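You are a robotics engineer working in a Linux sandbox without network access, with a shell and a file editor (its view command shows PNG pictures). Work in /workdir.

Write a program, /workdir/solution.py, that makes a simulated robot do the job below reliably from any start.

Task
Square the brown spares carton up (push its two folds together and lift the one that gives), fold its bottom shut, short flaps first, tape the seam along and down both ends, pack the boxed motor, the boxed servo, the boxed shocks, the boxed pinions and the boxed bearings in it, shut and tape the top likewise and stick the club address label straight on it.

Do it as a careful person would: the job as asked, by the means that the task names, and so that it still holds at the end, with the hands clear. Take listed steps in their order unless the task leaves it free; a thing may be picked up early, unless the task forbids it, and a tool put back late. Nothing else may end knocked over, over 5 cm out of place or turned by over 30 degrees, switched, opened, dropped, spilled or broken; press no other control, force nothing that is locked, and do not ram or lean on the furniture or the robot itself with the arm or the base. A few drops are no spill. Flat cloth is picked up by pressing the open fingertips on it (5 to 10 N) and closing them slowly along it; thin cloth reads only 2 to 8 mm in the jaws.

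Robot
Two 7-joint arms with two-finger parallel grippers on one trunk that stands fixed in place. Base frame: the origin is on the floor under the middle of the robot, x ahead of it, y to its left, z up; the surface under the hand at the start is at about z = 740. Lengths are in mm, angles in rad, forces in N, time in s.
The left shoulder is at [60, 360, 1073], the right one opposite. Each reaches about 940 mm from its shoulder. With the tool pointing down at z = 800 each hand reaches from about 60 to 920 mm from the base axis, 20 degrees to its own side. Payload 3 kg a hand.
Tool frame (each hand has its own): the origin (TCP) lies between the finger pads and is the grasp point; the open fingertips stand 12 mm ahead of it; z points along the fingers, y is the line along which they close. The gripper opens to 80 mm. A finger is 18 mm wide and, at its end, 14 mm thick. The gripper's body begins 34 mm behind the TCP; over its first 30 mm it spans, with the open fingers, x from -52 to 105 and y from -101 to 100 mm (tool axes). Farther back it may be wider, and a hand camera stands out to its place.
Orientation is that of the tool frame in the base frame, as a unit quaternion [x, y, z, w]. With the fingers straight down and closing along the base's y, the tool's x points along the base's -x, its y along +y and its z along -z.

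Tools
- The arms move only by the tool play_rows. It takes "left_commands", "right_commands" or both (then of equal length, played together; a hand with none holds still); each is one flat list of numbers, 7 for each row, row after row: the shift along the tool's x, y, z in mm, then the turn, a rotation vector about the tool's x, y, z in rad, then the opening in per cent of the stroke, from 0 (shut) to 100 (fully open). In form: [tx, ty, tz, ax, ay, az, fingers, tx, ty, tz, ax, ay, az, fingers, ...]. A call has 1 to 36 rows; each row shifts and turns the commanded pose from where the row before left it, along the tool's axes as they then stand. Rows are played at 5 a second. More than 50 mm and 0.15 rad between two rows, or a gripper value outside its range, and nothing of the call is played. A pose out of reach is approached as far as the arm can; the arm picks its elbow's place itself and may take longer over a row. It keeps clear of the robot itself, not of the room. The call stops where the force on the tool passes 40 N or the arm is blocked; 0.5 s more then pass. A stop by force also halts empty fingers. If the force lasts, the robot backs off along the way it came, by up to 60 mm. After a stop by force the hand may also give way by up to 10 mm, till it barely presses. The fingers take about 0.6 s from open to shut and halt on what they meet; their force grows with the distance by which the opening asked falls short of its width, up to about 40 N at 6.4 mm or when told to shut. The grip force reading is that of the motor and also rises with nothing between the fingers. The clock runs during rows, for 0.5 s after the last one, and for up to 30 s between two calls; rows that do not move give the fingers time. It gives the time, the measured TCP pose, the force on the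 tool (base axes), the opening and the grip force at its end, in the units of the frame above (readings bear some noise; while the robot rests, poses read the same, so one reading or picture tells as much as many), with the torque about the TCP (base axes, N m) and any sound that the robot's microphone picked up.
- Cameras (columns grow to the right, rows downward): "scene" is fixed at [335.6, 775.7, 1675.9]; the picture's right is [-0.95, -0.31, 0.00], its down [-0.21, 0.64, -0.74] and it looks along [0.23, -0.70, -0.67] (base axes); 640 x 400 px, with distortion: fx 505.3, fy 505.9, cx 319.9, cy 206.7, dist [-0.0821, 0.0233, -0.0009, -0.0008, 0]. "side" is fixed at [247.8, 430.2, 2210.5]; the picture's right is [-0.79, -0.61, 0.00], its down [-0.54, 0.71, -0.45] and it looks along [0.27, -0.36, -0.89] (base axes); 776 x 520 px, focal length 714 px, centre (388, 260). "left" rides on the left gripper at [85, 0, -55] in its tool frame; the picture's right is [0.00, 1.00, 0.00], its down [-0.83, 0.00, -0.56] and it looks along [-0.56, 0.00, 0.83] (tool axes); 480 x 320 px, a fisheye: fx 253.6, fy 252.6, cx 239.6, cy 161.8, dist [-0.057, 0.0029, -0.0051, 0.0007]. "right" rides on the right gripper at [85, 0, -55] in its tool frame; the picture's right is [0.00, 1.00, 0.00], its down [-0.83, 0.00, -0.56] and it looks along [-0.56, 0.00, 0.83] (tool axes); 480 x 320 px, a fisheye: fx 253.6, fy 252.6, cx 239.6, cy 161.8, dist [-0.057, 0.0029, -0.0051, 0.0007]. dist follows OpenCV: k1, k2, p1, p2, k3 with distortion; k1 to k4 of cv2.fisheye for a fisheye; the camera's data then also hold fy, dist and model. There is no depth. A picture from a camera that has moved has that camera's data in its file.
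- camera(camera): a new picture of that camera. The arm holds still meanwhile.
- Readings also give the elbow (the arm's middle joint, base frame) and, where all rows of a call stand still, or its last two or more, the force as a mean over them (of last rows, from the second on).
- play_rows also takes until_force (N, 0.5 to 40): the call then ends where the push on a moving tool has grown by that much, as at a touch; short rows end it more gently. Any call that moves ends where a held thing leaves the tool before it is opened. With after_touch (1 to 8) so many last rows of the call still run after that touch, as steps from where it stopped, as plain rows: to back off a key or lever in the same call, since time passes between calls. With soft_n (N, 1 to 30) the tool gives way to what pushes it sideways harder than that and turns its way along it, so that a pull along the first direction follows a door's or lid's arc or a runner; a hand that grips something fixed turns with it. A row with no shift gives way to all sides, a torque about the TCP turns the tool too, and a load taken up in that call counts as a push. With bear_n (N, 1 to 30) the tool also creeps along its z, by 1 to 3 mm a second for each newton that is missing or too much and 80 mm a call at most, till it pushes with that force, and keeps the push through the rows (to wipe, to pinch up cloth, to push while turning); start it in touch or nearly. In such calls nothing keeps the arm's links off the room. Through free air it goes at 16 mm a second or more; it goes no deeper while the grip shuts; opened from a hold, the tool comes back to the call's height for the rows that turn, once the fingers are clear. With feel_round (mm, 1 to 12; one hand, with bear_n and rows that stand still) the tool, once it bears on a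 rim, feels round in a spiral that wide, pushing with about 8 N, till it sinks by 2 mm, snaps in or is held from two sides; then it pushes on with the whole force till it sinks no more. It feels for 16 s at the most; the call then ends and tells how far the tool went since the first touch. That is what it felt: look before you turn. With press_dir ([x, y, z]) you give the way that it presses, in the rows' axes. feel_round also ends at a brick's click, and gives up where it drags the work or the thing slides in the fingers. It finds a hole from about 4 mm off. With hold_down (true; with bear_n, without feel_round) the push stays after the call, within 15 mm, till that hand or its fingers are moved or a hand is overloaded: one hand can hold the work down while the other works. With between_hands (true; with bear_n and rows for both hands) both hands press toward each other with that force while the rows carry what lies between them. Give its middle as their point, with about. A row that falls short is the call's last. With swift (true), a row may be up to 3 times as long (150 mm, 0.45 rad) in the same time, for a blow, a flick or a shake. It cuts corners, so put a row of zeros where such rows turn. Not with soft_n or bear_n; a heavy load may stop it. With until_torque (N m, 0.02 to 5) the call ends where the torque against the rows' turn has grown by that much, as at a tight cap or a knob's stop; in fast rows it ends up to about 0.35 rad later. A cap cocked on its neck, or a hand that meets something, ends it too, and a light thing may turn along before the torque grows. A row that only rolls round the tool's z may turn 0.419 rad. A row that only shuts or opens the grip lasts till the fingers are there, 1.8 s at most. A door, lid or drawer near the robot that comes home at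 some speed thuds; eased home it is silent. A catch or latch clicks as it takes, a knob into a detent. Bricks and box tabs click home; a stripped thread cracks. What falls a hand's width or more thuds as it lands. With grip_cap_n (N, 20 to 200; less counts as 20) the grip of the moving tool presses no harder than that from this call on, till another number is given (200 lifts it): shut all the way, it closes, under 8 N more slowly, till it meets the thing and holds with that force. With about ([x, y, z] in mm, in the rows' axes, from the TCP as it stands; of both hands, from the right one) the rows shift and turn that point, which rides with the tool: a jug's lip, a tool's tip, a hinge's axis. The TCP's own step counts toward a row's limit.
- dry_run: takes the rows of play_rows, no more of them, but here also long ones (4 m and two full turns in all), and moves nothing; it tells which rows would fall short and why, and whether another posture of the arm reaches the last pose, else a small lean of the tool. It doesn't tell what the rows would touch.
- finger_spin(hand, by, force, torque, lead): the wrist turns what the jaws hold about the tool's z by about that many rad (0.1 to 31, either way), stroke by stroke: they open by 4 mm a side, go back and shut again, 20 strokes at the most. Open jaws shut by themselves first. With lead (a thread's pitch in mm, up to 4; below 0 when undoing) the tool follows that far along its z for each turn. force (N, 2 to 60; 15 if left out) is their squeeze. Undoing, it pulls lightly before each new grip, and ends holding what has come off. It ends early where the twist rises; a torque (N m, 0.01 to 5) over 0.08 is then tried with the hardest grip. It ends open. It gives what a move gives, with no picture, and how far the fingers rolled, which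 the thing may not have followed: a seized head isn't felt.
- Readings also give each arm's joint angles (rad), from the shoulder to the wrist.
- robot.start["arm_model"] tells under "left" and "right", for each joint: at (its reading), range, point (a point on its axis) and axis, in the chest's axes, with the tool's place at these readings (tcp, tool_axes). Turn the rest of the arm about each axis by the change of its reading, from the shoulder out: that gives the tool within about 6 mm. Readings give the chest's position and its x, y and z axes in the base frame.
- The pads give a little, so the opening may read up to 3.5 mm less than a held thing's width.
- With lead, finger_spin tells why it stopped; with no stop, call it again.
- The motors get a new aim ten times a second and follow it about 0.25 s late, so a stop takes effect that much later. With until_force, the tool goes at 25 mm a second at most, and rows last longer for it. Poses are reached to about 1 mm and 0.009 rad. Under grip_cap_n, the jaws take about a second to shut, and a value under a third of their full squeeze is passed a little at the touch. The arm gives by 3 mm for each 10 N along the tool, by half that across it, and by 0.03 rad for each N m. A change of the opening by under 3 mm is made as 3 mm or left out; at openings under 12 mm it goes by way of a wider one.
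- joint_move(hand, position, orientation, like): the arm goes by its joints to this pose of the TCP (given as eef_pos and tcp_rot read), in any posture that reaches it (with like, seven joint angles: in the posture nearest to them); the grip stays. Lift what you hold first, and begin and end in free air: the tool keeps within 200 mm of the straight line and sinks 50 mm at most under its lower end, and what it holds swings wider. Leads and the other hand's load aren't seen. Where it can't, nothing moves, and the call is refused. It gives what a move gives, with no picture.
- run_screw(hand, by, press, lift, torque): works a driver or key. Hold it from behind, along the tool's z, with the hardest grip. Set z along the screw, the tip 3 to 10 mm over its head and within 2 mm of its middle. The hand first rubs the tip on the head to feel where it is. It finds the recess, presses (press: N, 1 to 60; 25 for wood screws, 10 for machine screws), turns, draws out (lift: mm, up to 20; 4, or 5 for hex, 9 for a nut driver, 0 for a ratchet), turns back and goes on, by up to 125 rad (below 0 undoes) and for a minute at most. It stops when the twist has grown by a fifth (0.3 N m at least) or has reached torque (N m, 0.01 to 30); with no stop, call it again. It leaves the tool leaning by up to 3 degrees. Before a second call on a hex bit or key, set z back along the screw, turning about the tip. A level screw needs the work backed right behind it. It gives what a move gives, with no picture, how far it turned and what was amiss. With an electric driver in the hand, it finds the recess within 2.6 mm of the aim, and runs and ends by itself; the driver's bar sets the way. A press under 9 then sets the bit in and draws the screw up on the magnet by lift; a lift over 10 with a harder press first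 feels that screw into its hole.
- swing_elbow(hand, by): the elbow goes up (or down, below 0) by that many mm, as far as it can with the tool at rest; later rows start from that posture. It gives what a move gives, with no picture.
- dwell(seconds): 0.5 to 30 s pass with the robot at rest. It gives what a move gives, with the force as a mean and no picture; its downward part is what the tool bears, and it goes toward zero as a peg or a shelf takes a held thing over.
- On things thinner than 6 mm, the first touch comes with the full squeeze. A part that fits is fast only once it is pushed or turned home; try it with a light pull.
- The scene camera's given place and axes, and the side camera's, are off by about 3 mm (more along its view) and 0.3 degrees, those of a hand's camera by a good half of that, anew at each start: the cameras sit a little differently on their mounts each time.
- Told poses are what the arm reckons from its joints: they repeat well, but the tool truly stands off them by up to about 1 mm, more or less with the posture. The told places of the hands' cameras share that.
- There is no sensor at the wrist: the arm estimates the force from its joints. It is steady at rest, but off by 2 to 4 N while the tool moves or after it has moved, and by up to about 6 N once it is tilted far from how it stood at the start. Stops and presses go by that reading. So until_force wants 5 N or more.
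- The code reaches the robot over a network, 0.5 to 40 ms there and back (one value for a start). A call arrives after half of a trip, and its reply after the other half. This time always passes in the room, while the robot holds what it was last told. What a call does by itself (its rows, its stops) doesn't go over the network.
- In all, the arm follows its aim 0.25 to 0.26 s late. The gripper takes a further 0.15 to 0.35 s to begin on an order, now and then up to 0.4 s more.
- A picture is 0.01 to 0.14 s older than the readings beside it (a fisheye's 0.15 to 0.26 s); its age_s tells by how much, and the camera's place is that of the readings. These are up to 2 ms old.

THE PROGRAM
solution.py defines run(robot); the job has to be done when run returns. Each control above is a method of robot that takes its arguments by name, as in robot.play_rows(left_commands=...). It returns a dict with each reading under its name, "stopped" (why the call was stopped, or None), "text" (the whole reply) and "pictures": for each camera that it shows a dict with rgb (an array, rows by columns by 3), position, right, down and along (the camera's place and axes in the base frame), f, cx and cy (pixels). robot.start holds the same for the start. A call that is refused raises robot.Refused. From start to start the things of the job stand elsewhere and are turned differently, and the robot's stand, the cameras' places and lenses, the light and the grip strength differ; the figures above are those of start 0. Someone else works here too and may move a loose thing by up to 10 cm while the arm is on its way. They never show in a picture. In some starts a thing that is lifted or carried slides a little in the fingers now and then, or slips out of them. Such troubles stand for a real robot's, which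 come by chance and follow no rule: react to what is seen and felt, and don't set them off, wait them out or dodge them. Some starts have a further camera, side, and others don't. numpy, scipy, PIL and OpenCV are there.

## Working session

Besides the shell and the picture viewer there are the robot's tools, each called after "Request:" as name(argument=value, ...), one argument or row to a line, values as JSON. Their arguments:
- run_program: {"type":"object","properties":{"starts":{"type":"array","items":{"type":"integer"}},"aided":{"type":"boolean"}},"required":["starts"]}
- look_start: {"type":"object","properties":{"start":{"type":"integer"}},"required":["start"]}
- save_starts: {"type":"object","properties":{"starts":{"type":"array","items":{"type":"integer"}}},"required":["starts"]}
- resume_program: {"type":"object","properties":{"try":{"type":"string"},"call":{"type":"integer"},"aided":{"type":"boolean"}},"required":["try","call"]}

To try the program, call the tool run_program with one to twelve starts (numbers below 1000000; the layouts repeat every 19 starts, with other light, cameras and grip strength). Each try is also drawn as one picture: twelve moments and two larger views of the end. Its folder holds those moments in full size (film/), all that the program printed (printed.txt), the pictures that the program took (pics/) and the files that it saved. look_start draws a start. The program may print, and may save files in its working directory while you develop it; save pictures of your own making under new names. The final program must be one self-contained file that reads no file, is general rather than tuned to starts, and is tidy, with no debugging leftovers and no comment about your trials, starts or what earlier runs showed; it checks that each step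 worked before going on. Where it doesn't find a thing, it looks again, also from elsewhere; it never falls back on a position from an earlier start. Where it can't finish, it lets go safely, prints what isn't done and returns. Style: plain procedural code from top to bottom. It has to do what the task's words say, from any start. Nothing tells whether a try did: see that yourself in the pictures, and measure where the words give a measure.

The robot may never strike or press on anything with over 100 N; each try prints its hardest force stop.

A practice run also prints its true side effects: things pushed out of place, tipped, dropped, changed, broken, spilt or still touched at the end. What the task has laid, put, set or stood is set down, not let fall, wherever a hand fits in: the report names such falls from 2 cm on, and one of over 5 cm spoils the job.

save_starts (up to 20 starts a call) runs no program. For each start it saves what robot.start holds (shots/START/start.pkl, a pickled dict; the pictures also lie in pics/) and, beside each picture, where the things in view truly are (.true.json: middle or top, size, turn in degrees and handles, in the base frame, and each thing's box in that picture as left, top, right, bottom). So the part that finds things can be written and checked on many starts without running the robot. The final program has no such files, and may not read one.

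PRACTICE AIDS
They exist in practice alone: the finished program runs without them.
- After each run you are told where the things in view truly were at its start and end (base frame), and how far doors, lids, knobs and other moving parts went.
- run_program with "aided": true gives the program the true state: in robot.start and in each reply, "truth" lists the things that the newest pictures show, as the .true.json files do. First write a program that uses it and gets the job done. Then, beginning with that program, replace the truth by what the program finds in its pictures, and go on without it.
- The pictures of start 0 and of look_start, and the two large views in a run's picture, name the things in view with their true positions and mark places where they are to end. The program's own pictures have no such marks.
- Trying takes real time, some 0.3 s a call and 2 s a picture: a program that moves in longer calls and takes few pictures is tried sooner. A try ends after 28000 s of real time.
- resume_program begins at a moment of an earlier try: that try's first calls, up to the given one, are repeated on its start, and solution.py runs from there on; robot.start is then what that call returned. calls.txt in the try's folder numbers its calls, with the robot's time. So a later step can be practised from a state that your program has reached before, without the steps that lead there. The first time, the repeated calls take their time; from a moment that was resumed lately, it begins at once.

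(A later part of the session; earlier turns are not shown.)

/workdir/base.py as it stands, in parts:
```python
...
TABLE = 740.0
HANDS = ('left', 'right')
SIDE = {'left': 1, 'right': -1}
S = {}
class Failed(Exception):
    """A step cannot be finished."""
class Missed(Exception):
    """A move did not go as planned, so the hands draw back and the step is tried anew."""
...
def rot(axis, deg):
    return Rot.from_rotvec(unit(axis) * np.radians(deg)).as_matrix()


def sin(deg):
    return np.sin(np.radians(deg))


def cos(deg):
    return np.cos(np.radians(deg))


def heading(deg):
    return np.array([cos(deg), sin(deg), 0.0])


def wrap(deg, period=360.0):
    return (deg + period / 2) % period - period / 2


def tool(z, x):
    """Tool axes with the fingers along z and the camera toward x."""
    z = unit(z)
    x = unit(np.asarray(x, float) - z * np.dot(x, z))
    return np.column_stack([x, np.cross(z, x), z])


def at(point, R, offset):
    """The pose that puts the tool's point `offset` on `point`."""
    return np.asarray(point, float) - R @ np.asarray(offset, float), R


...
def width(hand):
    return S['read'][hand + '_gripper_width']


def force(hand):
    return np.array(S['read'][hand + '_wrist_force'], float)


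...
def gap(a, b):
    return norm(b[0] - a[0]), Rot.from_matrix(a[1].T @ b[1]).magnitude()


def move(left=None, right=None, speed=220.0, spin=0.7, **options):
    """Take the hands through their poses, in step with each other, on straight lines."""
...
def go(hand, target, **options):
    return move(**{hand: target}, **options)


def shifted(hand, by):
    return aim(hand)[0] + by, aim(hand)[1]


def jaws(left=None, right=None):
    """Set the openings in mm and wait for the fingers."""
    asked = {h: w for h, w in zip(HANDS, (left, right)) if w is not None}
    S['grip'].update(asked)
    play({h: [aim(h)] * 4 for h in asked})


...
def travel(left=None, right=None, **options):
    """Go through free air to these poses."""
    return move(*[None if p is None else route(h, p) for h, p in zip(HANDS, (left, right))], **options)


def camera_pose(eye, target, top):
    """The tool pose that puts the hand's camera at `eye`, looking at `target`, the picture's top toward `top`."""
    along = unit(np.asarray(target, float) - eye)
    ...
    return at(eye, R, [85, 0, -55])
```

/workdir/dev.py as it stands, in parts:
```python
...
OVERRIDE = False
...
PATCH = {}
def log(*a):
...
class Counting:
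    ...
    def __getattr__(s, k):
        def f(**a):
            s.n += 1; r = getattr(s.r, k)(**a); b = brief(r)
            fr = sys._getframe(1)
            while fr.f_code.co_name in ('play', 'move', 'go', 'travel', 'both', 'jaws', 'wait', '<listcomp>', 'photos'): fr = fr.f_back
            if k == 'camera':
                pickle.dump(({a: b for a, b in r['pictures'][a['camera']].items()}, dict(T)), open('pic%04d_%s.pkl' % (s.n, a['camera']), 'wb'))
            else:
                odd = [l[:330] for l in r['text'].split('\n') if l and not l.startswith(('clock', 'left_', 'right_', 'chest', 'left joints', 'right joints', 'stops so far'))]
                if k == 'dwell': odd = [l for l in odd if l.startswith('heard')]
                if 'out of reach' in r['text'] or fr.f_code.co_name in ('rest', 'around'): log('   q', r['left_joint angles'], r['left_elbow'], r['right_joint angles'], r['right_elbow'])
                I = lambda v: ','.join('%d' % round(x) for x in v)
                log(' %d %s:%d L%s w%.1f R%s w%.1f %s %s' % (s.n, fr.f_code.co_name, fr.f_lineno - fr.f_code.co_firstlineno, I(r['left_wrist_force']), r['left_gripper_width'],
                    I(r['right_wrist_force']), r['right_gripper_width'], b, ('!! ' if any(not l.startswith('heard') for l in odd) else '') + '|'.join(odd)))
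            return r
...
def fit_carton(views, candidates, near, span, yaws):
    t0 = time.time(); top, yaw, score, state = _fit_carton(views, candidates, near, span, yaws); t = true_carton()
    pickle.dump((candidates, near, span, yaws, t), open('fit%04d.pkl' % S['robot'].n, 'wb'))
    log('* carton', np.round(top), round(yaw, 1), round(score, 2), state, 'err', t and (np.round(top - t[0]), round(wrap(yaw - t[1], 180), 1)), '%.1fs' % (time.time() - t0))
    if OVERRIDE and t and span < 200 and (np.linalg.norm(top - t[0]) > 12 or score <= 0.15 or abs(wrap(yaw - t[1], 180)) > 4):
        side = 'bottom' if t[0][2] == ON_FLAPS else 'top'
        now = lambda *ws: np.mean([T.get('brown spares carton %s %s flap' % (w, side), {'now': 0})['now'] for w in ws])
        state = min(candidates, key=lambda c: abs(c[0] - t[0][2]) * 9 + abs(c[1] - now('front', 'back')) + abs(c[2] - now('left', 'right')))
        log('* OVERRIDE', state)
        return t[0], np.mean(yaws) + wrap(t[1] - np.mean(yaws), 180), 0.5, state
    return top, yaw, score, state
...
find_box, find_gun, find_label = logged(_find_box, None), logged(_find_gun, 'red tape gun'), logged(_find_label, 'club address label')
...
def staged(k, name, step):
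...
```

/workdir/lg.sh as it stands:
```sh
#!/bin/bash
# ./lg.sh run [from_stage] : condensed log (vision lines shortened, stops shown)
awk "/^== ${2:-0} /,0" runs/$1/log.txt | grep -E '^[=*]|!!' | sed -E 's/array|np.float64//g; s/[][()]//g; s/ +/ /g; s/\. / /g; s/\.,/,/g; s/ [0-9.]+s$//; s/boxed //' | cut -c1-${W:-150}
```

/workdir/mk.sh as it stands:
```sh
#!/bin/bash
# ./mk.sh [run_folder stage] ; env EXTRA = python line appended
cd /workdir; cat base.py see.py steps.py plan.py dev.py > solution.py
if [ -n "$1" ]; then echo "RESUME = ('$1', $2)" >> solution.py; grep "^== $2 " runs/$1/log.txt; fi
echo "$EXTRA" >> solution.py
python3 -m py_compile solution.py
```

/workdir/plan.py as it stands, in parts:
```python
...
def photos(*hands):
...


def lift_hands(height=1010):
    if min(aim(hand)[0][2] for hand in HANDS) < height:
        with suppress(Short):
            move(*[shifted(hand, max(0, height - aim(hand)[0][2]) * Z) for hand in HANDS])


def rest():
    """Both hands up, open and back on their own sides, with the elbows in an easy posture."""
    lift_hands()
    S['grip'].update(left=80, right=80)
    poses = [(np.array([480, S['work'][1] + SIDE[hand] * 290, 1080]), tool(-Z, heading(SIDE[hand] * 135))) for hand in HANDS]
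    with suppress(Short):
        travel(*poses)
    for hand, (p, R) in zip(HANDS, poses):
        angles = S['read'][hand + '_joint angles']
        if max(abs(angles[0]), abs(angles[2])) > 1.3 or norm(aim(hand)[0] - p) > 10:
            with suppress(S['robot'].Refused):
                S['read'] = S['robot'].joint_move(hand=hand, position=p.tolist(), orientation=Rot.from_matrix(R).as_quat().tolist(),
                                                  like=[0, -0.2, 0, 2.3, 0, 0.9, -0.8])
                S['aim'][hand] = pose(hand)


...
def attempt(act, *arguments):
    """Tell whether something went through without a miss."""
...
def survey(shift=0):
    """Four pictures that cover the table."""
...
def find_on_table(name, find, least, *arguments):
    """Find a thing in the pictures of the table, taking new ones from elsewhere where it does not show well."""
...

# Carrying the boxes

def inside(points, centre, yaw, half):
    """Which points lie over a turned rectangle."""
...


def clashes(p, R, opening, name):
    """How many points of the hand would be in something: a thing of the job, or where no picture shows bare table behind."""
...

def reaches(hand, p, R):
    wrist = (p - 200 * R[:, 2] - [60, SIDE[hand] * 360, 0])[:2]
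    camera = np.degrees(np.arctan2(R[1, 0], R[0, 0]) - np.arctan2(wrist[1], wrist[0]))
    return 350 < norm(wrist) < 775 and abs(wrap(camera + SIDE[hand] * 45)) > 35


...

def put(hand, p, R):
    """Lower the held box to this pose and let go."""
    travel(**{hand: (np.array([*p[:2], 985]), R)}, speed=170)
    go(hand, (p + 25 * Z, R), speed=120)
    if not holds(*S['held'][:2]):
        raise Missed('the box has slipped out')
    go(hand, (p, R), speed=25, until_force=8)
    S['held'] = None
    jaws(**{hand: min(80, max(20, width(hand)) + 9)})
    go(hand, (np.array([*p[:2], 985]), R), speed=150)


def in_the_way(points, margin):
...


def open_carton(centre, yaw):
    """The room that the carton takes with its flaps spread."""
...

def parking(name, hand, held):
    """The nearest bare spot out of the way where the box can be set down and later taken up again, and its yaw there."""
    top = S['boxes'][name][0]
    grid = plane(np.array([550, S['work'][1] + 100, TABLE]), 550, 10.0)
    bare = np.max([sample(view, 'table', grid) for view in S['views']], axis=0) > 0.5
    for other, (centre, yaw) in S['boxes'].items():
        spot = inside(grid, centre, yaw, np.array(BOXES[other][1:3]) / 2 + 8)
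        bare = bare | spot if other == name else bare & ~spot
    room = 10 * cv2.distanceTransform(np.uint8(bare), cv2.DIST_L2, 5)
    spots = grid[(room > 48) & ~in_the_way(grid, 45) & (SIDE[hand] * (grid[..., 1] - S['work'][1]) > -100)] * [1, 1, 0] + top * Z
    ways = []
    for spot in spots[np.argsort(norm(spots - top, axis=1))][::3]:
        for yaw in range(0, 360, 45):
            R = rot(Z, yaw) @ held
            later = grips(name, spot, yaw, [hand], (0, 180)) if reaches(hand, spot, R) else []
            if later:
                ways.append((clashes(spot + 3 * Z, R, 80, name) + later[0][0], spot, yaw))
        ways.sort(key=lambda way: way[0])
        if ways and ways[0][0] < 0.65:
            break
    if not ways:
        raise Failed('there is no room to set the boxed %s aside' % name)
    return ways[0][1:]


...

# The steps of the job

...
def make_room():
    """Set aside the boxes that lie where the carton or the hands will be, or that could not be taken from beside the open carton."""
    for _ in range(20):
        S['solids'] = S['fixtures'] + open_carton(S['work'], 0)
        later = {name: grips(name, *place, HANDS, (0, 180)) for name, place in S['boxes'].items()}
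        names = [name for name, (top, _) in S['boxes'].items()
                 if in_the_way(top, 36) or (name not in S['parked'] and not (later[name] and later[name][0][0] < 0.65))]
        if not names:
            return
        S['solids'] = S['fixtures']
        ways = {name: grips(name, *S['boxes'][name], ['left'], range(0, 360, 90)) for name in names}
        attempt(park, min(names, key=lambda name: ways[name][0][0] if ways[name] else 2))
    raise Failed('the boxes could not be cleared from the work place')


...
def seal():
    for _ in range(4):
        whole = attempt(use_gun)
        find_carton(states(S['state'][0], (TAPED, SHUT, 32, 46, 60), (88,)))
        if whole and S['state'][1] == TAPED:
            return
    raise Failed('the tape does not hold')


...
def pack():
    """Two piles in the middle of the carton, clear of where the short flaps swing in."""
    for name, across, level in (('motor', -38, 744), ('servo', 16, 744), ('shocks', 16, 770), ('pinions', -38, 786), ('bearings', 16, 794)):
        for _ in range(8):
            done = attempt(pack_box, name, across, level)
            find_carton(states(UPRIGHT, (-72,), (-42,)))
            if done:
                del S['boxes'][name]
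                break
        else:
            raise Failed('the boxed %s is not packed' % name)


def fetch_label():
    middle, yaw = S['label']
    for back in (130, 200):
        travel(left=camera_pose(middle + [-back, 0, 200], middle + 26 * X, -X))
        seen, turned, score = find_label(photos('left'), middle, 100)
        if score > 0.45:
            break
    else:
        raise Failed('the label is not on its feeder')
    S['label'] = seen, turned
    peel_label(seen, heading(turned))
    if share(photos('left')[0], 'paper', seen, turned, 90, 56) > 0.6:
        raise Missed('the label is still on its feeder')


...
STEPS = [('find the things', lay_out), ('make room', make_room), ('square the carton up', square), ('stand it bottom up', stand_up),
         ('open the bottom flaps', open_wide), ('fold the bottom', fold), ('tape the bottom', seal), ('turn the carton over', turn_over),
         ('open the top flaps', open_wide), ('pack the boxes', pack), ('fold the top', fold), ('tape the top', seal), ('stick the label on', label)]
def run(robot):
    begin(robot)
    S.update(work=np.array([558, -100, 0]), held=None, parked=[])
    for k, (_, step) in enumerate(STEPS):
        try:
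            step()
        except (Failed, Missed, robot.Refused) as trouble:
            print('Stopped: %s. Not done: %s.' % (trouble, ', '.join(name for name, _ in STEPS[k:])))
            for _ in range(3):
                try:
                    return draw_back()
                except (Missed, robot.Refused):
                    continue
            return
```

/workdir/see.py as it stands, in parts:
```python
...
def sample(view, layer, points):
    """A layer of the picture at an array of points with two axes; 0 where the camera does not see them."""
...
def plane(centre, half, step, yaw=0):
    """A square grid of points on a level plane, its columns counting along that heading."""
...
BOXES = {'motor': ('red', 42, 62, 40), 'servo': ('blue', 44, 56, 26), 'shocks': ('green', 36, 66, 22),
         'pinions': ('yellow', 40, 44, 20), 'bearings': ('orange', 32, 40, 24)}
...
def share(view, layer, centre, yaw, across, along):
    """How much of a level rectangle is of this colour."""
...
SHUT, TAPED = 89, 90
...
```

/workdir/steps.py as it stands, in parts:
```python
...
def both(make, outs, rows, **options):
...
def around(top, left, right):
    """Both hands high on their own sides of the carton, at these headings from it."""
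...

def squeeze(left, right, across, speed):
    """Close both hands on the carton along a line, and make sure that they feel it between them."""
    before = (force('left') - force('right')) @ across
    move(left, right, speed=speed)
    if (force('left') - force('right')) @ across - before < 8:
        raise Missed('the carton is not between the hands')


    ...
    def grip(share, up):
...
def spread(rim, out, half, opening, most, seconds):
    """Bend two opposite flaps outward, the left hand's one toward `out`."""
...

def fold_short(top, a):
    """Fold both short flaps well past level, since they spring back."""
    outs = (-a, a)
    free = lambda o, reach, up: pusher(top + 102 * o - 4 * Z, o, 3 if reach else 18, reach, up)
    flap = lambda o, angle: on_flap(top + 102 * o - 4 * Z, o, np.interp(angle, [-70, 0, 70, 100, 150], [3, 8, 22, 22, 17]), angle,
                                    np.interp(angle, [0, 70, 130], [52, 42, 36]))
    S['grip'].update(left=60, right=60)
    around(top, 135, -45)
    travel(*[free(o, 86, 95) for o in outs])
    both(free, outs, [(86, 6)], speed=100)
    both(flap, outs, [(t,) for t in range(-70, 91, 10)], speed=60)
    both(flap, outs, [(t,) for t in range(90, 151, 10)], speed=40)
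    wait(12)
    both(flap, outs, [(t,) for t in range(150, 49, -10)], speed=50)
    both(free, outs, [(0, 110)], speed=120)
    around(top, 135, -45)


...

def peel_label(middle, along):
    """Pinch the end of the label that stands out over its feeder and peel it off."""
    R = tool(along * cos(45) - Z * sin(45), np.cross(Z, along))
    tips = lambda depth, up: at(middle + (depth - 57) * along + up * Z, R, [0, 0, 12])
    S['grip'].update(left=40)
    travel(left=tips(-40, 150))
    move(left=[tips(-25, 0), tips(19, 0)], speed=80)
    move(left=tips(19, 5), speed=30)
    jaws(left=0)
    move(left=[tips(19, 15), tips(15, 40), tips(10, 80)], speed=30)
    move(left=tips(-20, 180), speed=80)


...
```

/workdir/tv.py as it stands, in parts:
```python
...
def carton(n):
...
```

```bash
cd /workdir && python3 - <<'E'
def sub(f,a,b,n=1):
    s=open(f).read(); assert s.count(a)==n,(f,a,s.count(a)); open(f,'w').write(s.replace(a,b))
sub('steps.py','''def squeeze(left''','''def by_the_ends(top, drop):
    """Both hands high beside the carton's ends. Dropping the right elbow swings it out, so that its arm passes the left hand."""
    around(top, 135, -45)
    for by in (50, -drop):
        if by:
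            S['read'] = S['robot'].swing_elbow(hand='right', by=by)


def squeeze(left''')
sub('steps.py','''    S['grip'].update(left=60, right=60)
    around(top, 135, -45)
''','''    S['grip'].update(left=60, right=60)
    by_the_ends(top, 25)
''')
sub('steps.py','''    both(free, outs, [(0, 110)], speed=120)
    around(top, 135, -45)
''','''    both(free, outs, [(0, 110)], speed=120)
    by_the_ends(top, 0)
''')
sub('steps.py','''def fold_short(top, a):''','''def spread_short(top, a):
    by_the_ends(top, 25)
    spread(top - 4 * Z, -a, 102, 60, 85, 8)
    lift_hands()
    by_the_ends(top, 0)


def fold_short(top, a):''')
sub('plan.py','''            around(top, 135, -45)
            attempt(spread, top - 4 * Z, -heading(yaw), 102, 60, 85, 8)
            lift_hands()
            around(top, 135, -45)
''','''            attempt(spread_short, top, heading(yaw))
''')
s=open('plan.py').read()
a=s.index('def reaches'); b=s.index('def put(hand')
s=s[:a]+'''def strain(hand, p, R):
    """How far a pose lies outside what the arm does with ease; 3 and more is out of reach."""
    wrist = (p - 200 * R[:, 2] - [60, SIDE[hand] * 360, 0])[:2]
    camera = np.degrees(np.arctan2(R[1, 0], R[0, 0]) - np.arctan2(wrist[1], wrist[0]))
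    return max(0, (340 - norm(wrist)) / 40, (norm(wrist) - 770) / 8) + 3 * (abs(wrap(camera + SIDE[hand] * 45)) < 35)


def grips(name, top, yaw, turns, deep, right_cost=0):
    """Ways to take a box, so deep under its top, the freest first: cost, hand, pose and opening."""
    found, p = [], top - min(deep, BOXES[name][3] - 18) * Z
    for hand in HANDS:
        for turn in turns:
            opening = min(80, BOXES[name][1 if turn % 180 else 2] + 18)
            for tilt in (0, 14, -14, 28):
                R = tool(-Z * cos(tilt) + heading(yaw + turn) * sin(tilt), heading(yaw + turn))
                if strain(hand, p, R) < 3:
                    failed = sum(other == hand and (np.array(gap(tried, (p, R))) < (12, 0.3)).all() for other, tried in S['tried'])
                    liking = abs(tilt) / 20 + np.hypot(p[0] - 60, p[1] - SIDE[hand] * 360) / 2000 + right_cost * (hand == 'right')
                    found.append((clashes(p, R, opening, name) + strain(hand, p, R) + 3 * failed + liking, hand, (p, R), opening))
    return sorted(found, key=lambda grip: grip[0])


def easiest(*arguments):
    """The cost of the best way to take a box."""
    return min([grip[0] for grip in grips(*arguments)], default=99)


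def holds(hand, name):
    return S['grip'][hand] == 0 and BOXES[name][1] - 6 < width(hand) < BOXES[name][2] + 6


def pick(name, *wishes):
    """Find a box from close by and lift it. Returns the hand, its axes in those of the box, and the height of its grasp."""
    top, yaw = S['boxes'][name]
    ways = grips(name, top, yaw, *wishes)
    if not ways:
        raise Failed('the boxed %s is out of reach' % name)
    _, hand, (p, R), opening = ways[0]
    S['tried'].append((hand, (p, R)))
    S['grip'][hand] = 80
    travel(**{hand: (p - 235 * R[:, 2], R)})
    go(hand, (p - 170 * R[:, 2], R))
    seen, turned, score = find_box(photos(hand), name, top, 110)
    if score < 0.6:
        rest()
        survey()
        seen, turned = find_on_table('boxed ' + name, find_box, 0.5, name)
    S['boxes'][name] = seen, turned
    if score < 0.6 or norm(seen - top) > 15 or abs(wrap(turned - yaw, 90)) > 15:
        raise Missed('the box has moved')
    if abs(wrap(turned - yaw, 180)) > 45 and BOXES[name][2] - BOXES[name][1] > 5:
        raise Missed('the box lies the other way round')
    turned = yaw + wrap(turned - yaw, 90)
    p, R = p + seen - top, rot(Z, turned - yaw) @ R
    S['grip'][hand] = opening
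    go(hand, (p - 45 * R[:, 2], R), speed=150)
    if go(hand, (p, R), speed=25, until_force=12):
        raise Missed('something is under the fingers')
    jaws(**{hand: 0})
    S['held'] = hand, name, (p, R)
    if not holds(hand, name):
        raise Missed('the box is not in the fingers')
    go(hand, shifted(hand, 20 * Z), speed=50)
    go(hand, (np.array([*p[:2], 985]), R), speed=150)
    return hand, rot(Z, -turned) @ R, p[2]


'''+s[b:]
a=s.index('def parking'); b=s.index('# The steps of the job')
s=s[:a]+'''def parking(name, hand, held, height):
    """The nearest bare spot out of the way where the box can be set down and later taken up again, and its yaw there."""
    top = S['boxes'][name][0]
    grid = plane(np.array([550, S['work'][1] + 100, TABLE]), 550, 10.0)
    bare = np.max([sample(view, 'table', grid) for view in S['views']], axis=0) > 0.5
    for other, (centre, yaw) in S['boxes'].items():
        spot = inside(grid, centre, yaw, np.array(BOXES[other][1:3]) / 2 + 8)
        bare = bare | spot if other == name else bare & ~spot
    room = 10 * cv2.distanceTransform(np.uint8(bare), cv2.DIST_L2, 5)
    spots = grid[(room > 48) & ~in_the_way(grid, 45) & (SIDE[hand] * (grid[..., 1] - S['work'][1]) > -100)] * [1, 1, 0] + top * Z
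    ways = []
    for spot in spots[np.argsort(norm(spots - top, axis=1))][::3]:
        for yaw in range(0, 360, 45):
            p, R = np.array([*spot[:2], height]), rot(Z, yaw) @ held
            if strain(hand, p, R) < 1:
                ways.append((clashes(p, R, 80, name) + strain(hand, p, R) + easiest(name, spot, yaw, *TO_PACK), spot, yaw))
        ways.sort(key=lambda way: way[0])
        if ways and ways[0][0] < 0.65:
            break
    if not ways:
        raise Failed('there is no room to set the boxed %s aside' % name)
    return ways[0][1:]


def park(name):
    S['solids'] = S['fixtures']
    hand, held, height = pick(name, *TO_PARK)
    S['solids'] = S['fixtures'] + open_carton(S['work'], 0)
    spot, yaw = parking(name, hand, held, height)
    put(hand, np.array([*spot[:2], height]), rot(Z, yaw) @ held)
    S['boxes'][name] = spot, yaw
    S['parked'].append(name)
    if hand == 'right':
        rest()


def pack_box(name, across, level, deep):
    top, yaw = S['carton']
    S['solids'] = S['fixtures'] + open_carton(top, yaw)
    hand, held, height = pick(name, TO_PACK[0], deep)
    R = tool(-Z, heading(yaw + SIDE[hand] * 90)) @ tool(-Z, held[:, 0]).T @ held
    p = top + across * heading(yaw + 90)
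    p[2] = max(809 + 22 * R[2, 0], level + height - TABLE + 2)
    put(hand, p, R)


'''+s[b:]
open('plan.py','w').write(s)
sub('plan.py','''# Carrying the boxes

''','''# Carrying the boxes. To be packed, a box is taken across its length and near its top, as the hand does not fit into the carton.

TO_PACK = (0, 180), 4
TO_PARK = (0, 90, 180, 270), 10, 1.5


''')
sub('plan.py','''        later = {name: grips(name, *place, HANDS, (0, 180)) for name, place in S['boxes'].items()}
        names = [name for name, (top, _) in S['boxes'].items()
                 if in_the_way(top, 36) or (name not in S['parked'] and not (later[name] and later[name][0][0] < 0.65))]
''','''        names = [name for name, (top, yaw) in S['boxes'].items()
                 if in_the_way(top, 36) or (name not in S['parked'] and easiest(name, top, yaw, *TO_PACK) > 0.65)]
''')
sub('plan.py','''        ways = {name: grips(name, *S['boxes'][name], ['left'], range(0, 360, 90)) for name in names}
        attempt(park, min(names, key=lambda name: ways[name][0][0] if ways[name] else 2))
''','''        attempt(park, min(names, key=lambda name: easiest(name, *S['boxes'][name], *TO_PARK)))
''')
sub('plan.py','''    for name, across, level in (('motor', -38, 744), ('servo', 16, 744), ('shocks', 16, 770), ('pinions', -38, 786), ('bearings', 16, 794)):
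        for _ in range(8):
            done = attempt(pack_box, name, across, level)
''','''    for name, *place in (('motor', -38, 744, 2), ('servo', 16, 744, -1), ('shocks', 16, 770, 4), ('pinions', -38, 786, 4), ('bearings', 16, 794, 4)):
        for _ in range(8):
            done = attempt(pack_box, name, *place)
''')
sub('plan.py',"held=None, parked=[])","held=None, parked=[], tried=[])")
sub('plan.py','''    for back in (130, 200):
        travel(left=camera_pose(middle + [-back, 0, 200], middle + 26 * X, -X))
''','''    for depth, up in ((-60, 130), (-30, 170)):
        travel(left=by_label(middle, heading(yaw), depth, up))
''')
sub('steps.py','''def peel_label(middle, along):
    """Pinch the end of the label that stands out over its feeder and peel it off."""
    R = tool(along * cos(45) - Z * sin(45), np.cross(Z, along))
    tips = lambda depth, up: at(middle + (depth - 57) * along + up * Z, R, [0, 0, 12])
''','''def by_label(middle, along, depth, up):
    """The fingertips so far in from the label's free end, the hand sloping down toward it."""
    return at(middle + (depth - 57) * along + up * Z, tool(along * cos(45) - Z * sin(45), np.cross(Z, along)), [0, 0, 12])


def peel_label(middle, along):
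    """Pinch the end of the label that stands out over its feeder and peel it off."""
    tips = lambda depth, up: by_label(middle, along, depth, up)
''')
# lift_hands belongs with the moves
s=open('plan.py').read(); a=s.index('def lift_hands'); b=s.index('def rest()'); f=s[a:b]; open('plan.py','w').write(s[:a]+s[b:])
sub('base.py','def jaws(left',f+'def jaws(left')
E
grep -n "reaches(" *.py | grep -v "old\|solution" | head; cat > exp.py <<'E'
def label():
    fetch_label.__globals__['peel_label'] = lambda *a: (_ for _ in ()).throw(Missed('x'))
    attempt(fetch_label)
    middle, yaw = S['label']; along = heading(yaw)
    tips = lambda depth, up: by_label(middle, along, depth, up)
    S['grip'].update(left=40)
    travel(left=tips(-40, 150))
    for d, u in ((13, 5), (16, 5), (16, 2), (16, 8), (19, 8), (19, 5), (21, 5)):
        try:
            move(left=[tips(-25, 0), tips(d, 0)], speed=80)
            move(left=tips(d, u), speed=30)
            jaws(left=0); log('* try', d, u, force('left'), width('left')); photos('left')
        except Missed as e: log('* try', d, u, 'STOP')
        jaws(left=40); move(left=tips(-25, 0), speed=40)
STEPS[12] = ('x', staged(12, 'x', label)); PATCH['tried'] = []
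E
EXTRA="$(cat exp.py)" ./mk.sh 070_start53 12
```

```text
== 12 stick the label on call 486  02:38:29
```

Request:
resume_program(
  try="070_start53",
  call=486,
  aided=true,
)

```text
start 53: the program ran to its end; ended at 1004 s after 56 calls; force stops 0; side effects: boxed servo was let fall 4 cm into its place; picture: runs/073_start53/film.png
truly, at the start (base frame, mm): boxed motor middle [652.0, 113.0, 760.0], turned -123.0 degrees; brown spares carton inside top [514.0, 4.0, 813.0], turned 163.0 degrees; boxed servo middle [551.0, 191.0, 753.0], turned -69.0 degrees; boxed shocks middle [409.0, 191.0, 751.0], turned 15.0 degrees; boxed pinions middle [674.0, -18.0, 750.0], turned 155.0 degrees; boxed bearings middle [706.0, -174.0, 752.0], turned 137.0 degrees; club address label middle [802.0, 149.0, 815.0], turned -92.0 degrees; red tape gun middle [649.0, -368.0, 769.0], turned 13.0 degrees; blue battery strap middle [598.0, 255.0, 747.0], turned 0.0 degrees; long stick pack middle [578.0, 319.0, 752.0], turned 0.0 degrees; rear left buggy wheel middle [533.0, 415.0, 802.0], turned to -0.0 degrees (shut 0.0, open 360.0); brown spares carton left top flap middle [506.0, -126.0, 748.0], turned to 0.0 degrees (shut 90.0, open 0.0); red finned motor clamp middle [732.0, 257.0, 757.0], turned -90.0 degrees; silver buggy motor middle [712.0, 321.0, 758.0], turned 0.0 degrees; rear right buggy wheel middle [707.0, 415.0, 802.0], turned to -0.0 degrees (shut 0.0, open 360.0); brown spares carton front top flap middle [476.0, -121.0, 742.0], turned to 0.0 degrees (shut 90.0, open 0.0)
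truly, at the end (base frame, mm): brown spares carton middle [559.0, -135.0, 792.0], turned -178.0 degrees; boxed motor middle [557.0, -103.0, 765.0], turned 92.0 degrees; brown spares carton inside top [557.0, -64.0, 748.0], turned -178.0 degrees; boxed servo middle [556.0, -49.0, 757.0], turned -88.0 degrees; boxed shocks middle [555.0, -47.0, 780.0], turned 92.0 degrees; boxed pinions middle [556.0, -97.0, 795.0], turned -179.0 degrees; boxed bearings middle [555.0, -46.0, 803.0], turned 2.0 degrees; club address label middle [810.0, 146.0, 815.0], turned -92.0 degrees; red finned motor clamp middle [732.0, 257.0, 757.0], turned -90.0 degrees; label feeder middle [842.0, 146.0, 777.0], turned -92.0 degrees; brown spares carton back wall middle [552.0, 8.0, 792.0], turned to 91.1 degrees (shut 90.0, open 0.0); brown spares carton left wall middle [657.0, -61.0, 792.0], turned to 88.9 degrees (shut 90.0, open 0.0); long stick pack middle [578.0, 319.0, 752.0], turned 0.0 degrees; brown spares carton left top flap middle [622.0, -62.0, 839.0], turned to 90.0 degrees (shut 90.0, open 0.0); brown spares carton back top flap middle [553.0, -28.0, 843.0], turned to 90.3 degrees (shut 90.0, open 0.0); brown spares carton left bottom flap middle [622.0, -62.0, 745.0], turned to 89.7 degrees (shut 90.0, open 0.0)
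truly, parts that move: rear left buggy wheel turns from 0 (shut) to 360 (open) degrees: -0 at the start, -0 to -0 on the way, -0 at the end; brown spares carton left top flap turns from 90 (shut) to 0 (open) degrees: 0 at the start, -83.4 to 146.7 on the way, 90 at the end; rear right buggy wheel turns from 0 (shut) to 360 (open) degrees: -0 at the start, -0 to -0 on the way, -0 at the end; brown spares carton front top flap turns from 90 (shut) to 0 (open) degrees: 0 at the start, -122.2 to 90.4 on the way, 90.3 at the end; brown spares carton left bottom flap turns from 90 (shut) to 0 (open) degrees: 0 at the start, 0 to 142.4 on the way, 89.7 at the end; brown spares carton left wall turns from 90 (shut) to 0 (open) degrees: 2 at the start, 2 to 132.9 on the way, 88.9 at the end; brown spares carton front bottom flap turns from 90 (shut) to 0 (open) degrees: 0 at the start, -93.3 to 90.4 on the way, 90 at the end; brown spares carton back bottom flap turns from 90 (shut) to 0 (open) degrees: 0 at the start, -91.2 to 90.3 on the way, 90 at the end
```

```bash
cd /workdir && ./lg.sh 073_start53 12 | cut -c1-150; ls runs/073_start53/*.pkl
```

```text
== 12 x call 486 03:26:22
* club address label 805 150 -2 0.76 err 3, 1, 0
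* MISSED fetch_label x
* try 13 5 -3.5 3.1 17.5 0.6
* try 16 5 -6.7 3.8 18.5 0.4
* try 16 2 -6.4 5.3 22.5 0.6
* try 16 8 -9.7 3 10.7 1.7
* try 19 8 -1.3 2.9 13.2 0.4
* try 19 5 -9.7 4.4 17.3 1.3
* try 21 5 2.9 0.8 14.6 0.6
runs/073_start53/pic0489_left.pkl
runs/073_start53/pic0498_left.pkl
runs/073_start53/pic0505_left.pkl
runs/073_start53/pic0512_left.pkl
runs/073_start53/pic0519_left.pkl
runs/073_start53/pic0526_left.pkl
runs/073_start53/pic0533_left.pkl
runs/073_start53/pic0540_left.pkl
runs/073_start53/state12.pkl
```

```bash
cd /workdir && python3 - <<'E'
def sub(f,a,b,n=1):
    s=open(f).read(); assert s.count(a)==n,(f,a,s.count(a)); open(f,'w').write(s.replace(a,b))
sub('steps.py','''    move(left=tips(19, 5), speed=30)
    jaws(left=0)
    move(left=[tips(19, 15),''','''    S['grip'].update(left=16)
    move(left=[tips(19, 0), tips(19, 9)], speed=10)
    jaws(left=0)
    move(left=[tips(19, 18),''')
sub('steps.py','[tips(19, 0), tips(19, 9)], speed=10','tips(19, 9), speed=8')
sub('plan.py',"if whole and S['state'][1] == TAPED:","if whole and S['state'][1] >= SHUT:")
sub('dev.py',"    if OVERRIDE and t","    if state[1] >= 89: log('* tape share', [round(float(share(v, 'tape', top + 3 * Z, yaw, 190, 30)), 2) for v in views])\n    if OVERRIDE and t")
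sub('dev.py',"if 'out of reach' in r['text'] or fr.f_code.co_name in ('rest', 'around'):","if 'out of reach' in r['text']:")
E
./mk.sh
```

```text
(no output)
```

Request:
run_program(
  starts=[47,57,59,61,63,64,67,68,69,70,71,75],
  aided=true,
)

```text
start 47: the program ran to its end; ended at 583 s after 271 calls; force stops 1, the hardest at 40 N; side effects: none; picture: runs/074_start47/film.png
truly, at the start (base frame, mm): boxed motor middle [610.0, 8.0, 760.0], turned -67.0 degrees; brown spares carton inside top [588.0, -202.0, 813.0], turned -145.0 degrees; boxed servo middle [677.0, 86.0, 753.0], turned -75.0 degrees; boxed shocks middle [428.0, 19.0, 751.0], turned -86.0 degrees; boxed pinions middle [787.0, -48.0, 750.0], turned 72.0 degrees; boxed bearings middle [703.0, -5.0, 752.0], turned 173.0 degrees; club address label middle [849.0, 87.0, 815.0], turned -89.0 degrees; brown spares carton back top flap middle [547.0, -390.0, 751.0], turned to 0.0 degrees (shut 90.0, open 0.0); brown spares carton back wall middle [498.0, -318.0, 751.0], turned to 178.0 degrees (shut 90.0, open 0.0); brown spares carton right wall middle [473.0, -336.0, 744.0], turned to 2.0 degrees (shut 90.0, open 0.0); red tape gun middle [648.0, -506.0, 769.0], turned 1.0 degrees; brown spares carton front top flap middle [662.0, -310.0, 742.0], turned to 0.0 degrees (shut 90.0, open 0.0); brown spares carton back bottom flap middle [449.0, -247.0, 751.0], turned to 0.0 degrees (shut 90.0, open 0.0); brown spares carton left top flap middle [685.0, -290.0, 748.0], turned to 0.0 degrees (shut 90.0, open 0.0); brown spares carton right bottom flap middle [426.0, -268.0, 744.0], turned to -0.0 degrees (shut 90.0, open 0.0); brown spares carton left wall middle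 [638.0, -222.0, 748.0], turned to 2.0 degrees (shut 90.0, open 0.0)
truly, at the end (base frame, mm): brown spares carton middle [543.0, -242.0, 861.0], turned -1.0 degrees; boxed motor middle [511.0, 160.0, 760.0], turned 180.0 degrees; brown spares carton inside top [544.0, -170.0, 906.0], turned -1.0 degrees; boxed servo middle [500.0, 250.0, 753.0], turned 180.0 degrees; boxed shocks middle [380.0, 20.0, 751.0], turned -180.0 degrees; boxed pinions middle [421.0, 219.0, 750.0], turned -45.0 degrees; boxed bearings middle [442.0, 140.0, 752.0], turned 90.0 degrees; club address label middle [849.0, 87.0, 815.0], turned -89.0 degrees; brown spares carton front bottom flap middle [542.0, -269.0, 936.0], turned to -48.9 degrees (shut 90.0, open 0.0); brown spares carton back bottom flap middle [550.0, -72.0, 936.0], turned to -48.0 degrees (shut 90.0, open 0.0); brown spares carton back wall middle [549.0, -98.0, 861.0], turned to 91.3 degrees (shut 90.0, open 0.0); brown spares carton left bottom flap middle [480.0, -169.0, 910.0], turned to 86.5 degrees (shut 90.0, open 0.0); rear left buggy wheel middle [583.0, 315.0, 802.0], turned to -0.0 degrees (shut 0.0, open 360.0); brown spares carton right bottom flap middle [612.0, -171.0, 909.0], turned to 88.8 degrees (shut 90.0, open 0.0); brown spares carton left wall middle [444.0, -167.0, 861.0], turned to 88.7 degrees (shut 90.0, open 0.0); red tape gun middle [648.0, -506.0, 769.0], turned 1.0 degrees
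truly, parts that move: brown spares carton back top flap turns from 90 (shut) to 0 (open) degrees: 0 at the start, -0.3 to 0.4 on the way, -0.1 at the end; brown spares carton back wall turns from 90 (shut) to 0 (open) degrees: 178 at the start, 45.7 to 178 on the way, 91.3 at the end; brown spares carton right wall turns from 90 (shut) to 0 (open) degrees: 2 at the start, 2 to 134.3 on the way, 88.7 at the end; brown spares carton front top flap turns from 90 (shut) to 0 (open) degrees: 0 at the start, 0 to 0.5 on the way, 0.3 at the end; brown spares carton back bottom flap turns from 90 (shut) to 0 (open) degrees: 0 at the start, -92.3 to 0 on the way, -48 at the end; brown spares carton left top flap turns from 90 (shut) to 0 (open) degrees: 0 at the start, 0 to 0 on the way, -0 at the end; brown spares carton right bottom flap turns from 90 (shut) to 0 (open) degrees: -0 at the start, -0 to 146.8 on the way, 88.8 at the end; brown spares carton left wall turns from 90 (shut) to 0 (open) degrees: 2 at the start, 2 to 134.3 on the way, 88.7 at the end
Stopped: the flaps do not stay folded. Not done: fold the bottom, tape the bottom, turn the carton over, open the top flaps, pack the boxes, fold the top, tape the top, stick the label on.

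start 57: the program ran to its end; ended at 862 s after 480 calls; force stops 1, the hardest at 45 N; side effects: none; picture: runs/074_start57/film.png
truly, at the start (base frame, mm): brown spares carton middle [579.0, -102.0, 742.0], turned -98.0 degrees; boxed motor middle [764.0, 147.0, 760.0], turned 52.0 degrees; brown spares carton inside top [535.0, -96.0, 813.0], turned -98.0 degrees; boxed servo middle [583.0, 72.0, 753.0], turned -121.0 degrees; boxed shocks middle [799.0, -30.0, 751.0], turned -124.0 degrees; boxed pinions middle [690.0, 38.0, 750.0], turned 177.0 degrees; boxed bearings middle [499.0, 125.0, 752.0], turned -94.0 degrees; club address label middle [870.0, 179.0, 815.0], turned -86.0 degrees; blue battery strap middle [648.0, 255.0, 747.0], turned 0.0 degrees; long stick pack middle [628.0, 319.0, 752.0], turned 0.0 degrees; rear left buggy wheel middle [583.0, 415.0, 802.0], turned to -0.0 degrees (shut 0.0, open 360.0); red finned motor clamp middle [782.0, 257.0, 757.0], turned -90.0 degrees; silver buggy motor middle [762.0, 321.0, 758.0], turned 0.0 degrees; rear right buggy wheel middle [757.0, 415.0, 802.0], turned to -0.0 degrees (shut 0.0, open 360.0); brown spares carton back bottom flap middle [475.0, -229.0, 751.0], turned to 0.0 degrees (shut 90.0, open 0.0); brown spares carton back wall middle [560.0, -240.0, 751.0], turned to 178.0 degrees (shut 90.0, open 0.0)
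truly, at the end (base frame, mm): brown spares carton middle [532.0, -132.0, 861.0], turned -2.0 degrees; boxed motor middle [511.0, 382.0, 760.0], turned 0.0 degrees; brown spares carton inside top [535.0, -61.0, 906.0], turned -2.0 degrees; boxed servo middle [378.0, 113.0, 753.0], turned -180.0 degrees; boxed shocks middle [411.0, 272.0, 751.0], turned 45.0 degrees; boxed pinions middle [501.0, 293.0, 750.0], turned -90.0 degrees; boxed bearings middle [456.0, 213.0, 752.0], turned 91.0 degrees; club address label middle [870.0, 179.0, 815.0], turned -86.0 degrees; brown spares carton back bottom flap middle [541.0, -25.0, 912.0], turned to 90.3 degrees (shut 90.0, open 0.0); brown spares carton back wall middle [543.0, 11.0, 861.0], turned to 92.2 degrees (shut 90.0, open 0.0); brown spares carton front bottom flap middle [533.0, -97.0, 912.0], turned to 90.3 degrees (shut 90.0, open 0.0); brown spares carton left bottom flap middle [471.0, -59.0, 908.0], turned to 90.0 degrees (shut 90.0, open 0.0); brown spares carton right bottom flap middle [604.0, -62.0, 908.0], turned to 90.0 degrees (shut 90.0, open 0.0); brown spares carton left wall middle [436.0, -57.0, 861.0], turned to 87.8 degrees (shut 90.0, open 0.0); rear left buggy wheel middle [583.0, 415.0, 802.0], turned to -0.0 degrees (shut 0.0, open 360.0); brown spares carton back top flap middle [543.0, 10.0, 775.0], turned to 0.6 degrees (shut 90.0, open 0.0)
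truly, parts that move: rear left buggy wheel turns from 0 (shut) to 360 (open) degrees: -0 at the start, -0 to -0 on the way, -0 at the end; rear right buggy wheel turns from 0 (shut) to 360 (open) degrees: -0 at the start, -0 to -0 on the way, -0 at the end; brown spares carton back bottom flap turns from 90 (shut) to 0 (open) degrees: 0 at the start, -91.3 to 90.4 on the way, 90.3 at the end; brown spares carton back wall turns from 90 (shut) to 0 (open) degrees: 178 at the start, 46.7 to 178 on the way, 92.2 at the end; brown spares carton right bottom flap turns from 90 (shut) to 0 (open) degrees: -0 at the start, -0 to 146.2 on the way, 90 at the end; brown spares carton right wall turns from 90 (shut) to 0 (open) degrees: 2 at the start, 2 to 133.3 on the way, 87.8 at the end; brown spares carton front bottom flap turns from 90 (shut) to 0 (open) degrees: 0 at the start, -93.3 to 90.4 on the way, 90.3 at the end; brown spares carton left top flap turns from 90 (shut) to 0 (open) degrees: 0 at the start, 0 to 0.1 on the way, 0.1 at the end
Stopped: the tape does not hold. Not done: tape the bottom, turn the carton over, open the top flaps, pack the boxes, fold the top, tape the top, stick the label on.

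start 59: the program ran to its end; ended at 1199 s after 618 calls; force stops 0; side effects: boxed servo was let fall 4 cm into its place; picture: runs/074_start59/film.png
truly, at the start (base frame, mm): brown spares carton middle [655.0, -77.0, 742.0], turned -65.0 degrees; boxed motor middle [528.0, 184.0, 760.0], turned -124.0 degrees; brown spares carton inside top [614.0, -96.0, 813.0], turned -65.0 degrees; boxed servo middle [663.0, 194.0, 753.0], turned -178.0 degrees; boxed shocks middle [735.0, 174.0, 751.0], turned 165.0 degrees; boxed pinions middle [642.0, 82.0, 750.0], turned -119.0 degrees; boxed bearings middle [776.0, 84.0, 752.0], turned -52.0 degrees; club address label middle [853.0, 205.0, 815.0], turned -99.0 degrees; brown spares carton back bottom flap middle [635.0, -240.0, 751.0], turned to 0.0 degrees (shut 90.0, open 0.0); brown spares carton front bottom flap middle [576.0, -113.0, 742.0], turned to 0.0 degrees (shut 90.0, open 0.0); brown spares carton left bottom flap middle [567.0, -84.0, 748.0], turned to 0.0 degrees (shut 90.0, open 0.0); rear left buggy wheel middle [583.0, 415.0, 802.0], turned to -0.0 degrees (shut 0.0, open 360.0); long stick pack middle [628.0, 319.0, 752.0], turned 0.0 degrees; blue battery strap middle [648.0, 255.0, 747.0], turned 0.0 degrees; brown spares carton back wall middle [713.0, -204.0, 751.0], turned to 178.0 degrees (shut 90.0, open 0.0); brown spares carton right wall middle [726.0, -232.0, 744.0], turned to 2.0 degrees (shut 90.0, open 0.0)
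truly, at the end (base frame, mm): brown spares carton middle [551.0, -155.0, 792.0], turned 179.0 degrees; boxed motor middle [550.0, -120.0, 765.0], turned 90.0 degrees; brown spares carton inside top [552.0, -83.0, 748.0], turned 179.0 degrees; boxed servo middle [551.0, -68.0, 756.0], turned -91.0 degrees; boxed shocks middle [548.0, -67.0, 780.0], turned -92.0 degrees; boxed pinions middle [548.0, -118.0, 795.0], turned 178.0 degrees; boxed bearings middle [549.0, -66.0, 803.0], turned 180.0 degrees; club address label middle [554.0, -56.0, 845.0], turned -90.0 degrees; brown spares carton front top flap middle [552.0, -119.0, 843.0], turned to 90.3 degrees (shut 90.0, open 0.0); brown spares carton back top flap middle [550.0, -47.0, 843.0], turned to 90.3 degrees (shut 90.0, open 0.0); brown spares carton right top flap middle [485.0, -80.0, 839.0], turned to 90.0 degrees (shut 90.0, open 0.0); brown spares carton back wall middle [551.0, -11.0, 792.0], turned to 91.5 degrees (shut 90.0, open 0.0); long stick pack middle [628.0, 319.0, 752.0], turned 0.0 degrees; yellow capped oil middle [636.0, -532.0, 791.0], turned -90.0 degrees; blue battery strap middle [648.0, 255.0, 747.0], turned 0.0 degrees; orange towel middle [407.0, -559.0, 760.0], its own corners [[422.0, -566.0, 743.0], [497.0, -494.0, 743.0], [444.0, -485.0, 775.0], [430.0, -713.0, 759.0]], 29% lying open
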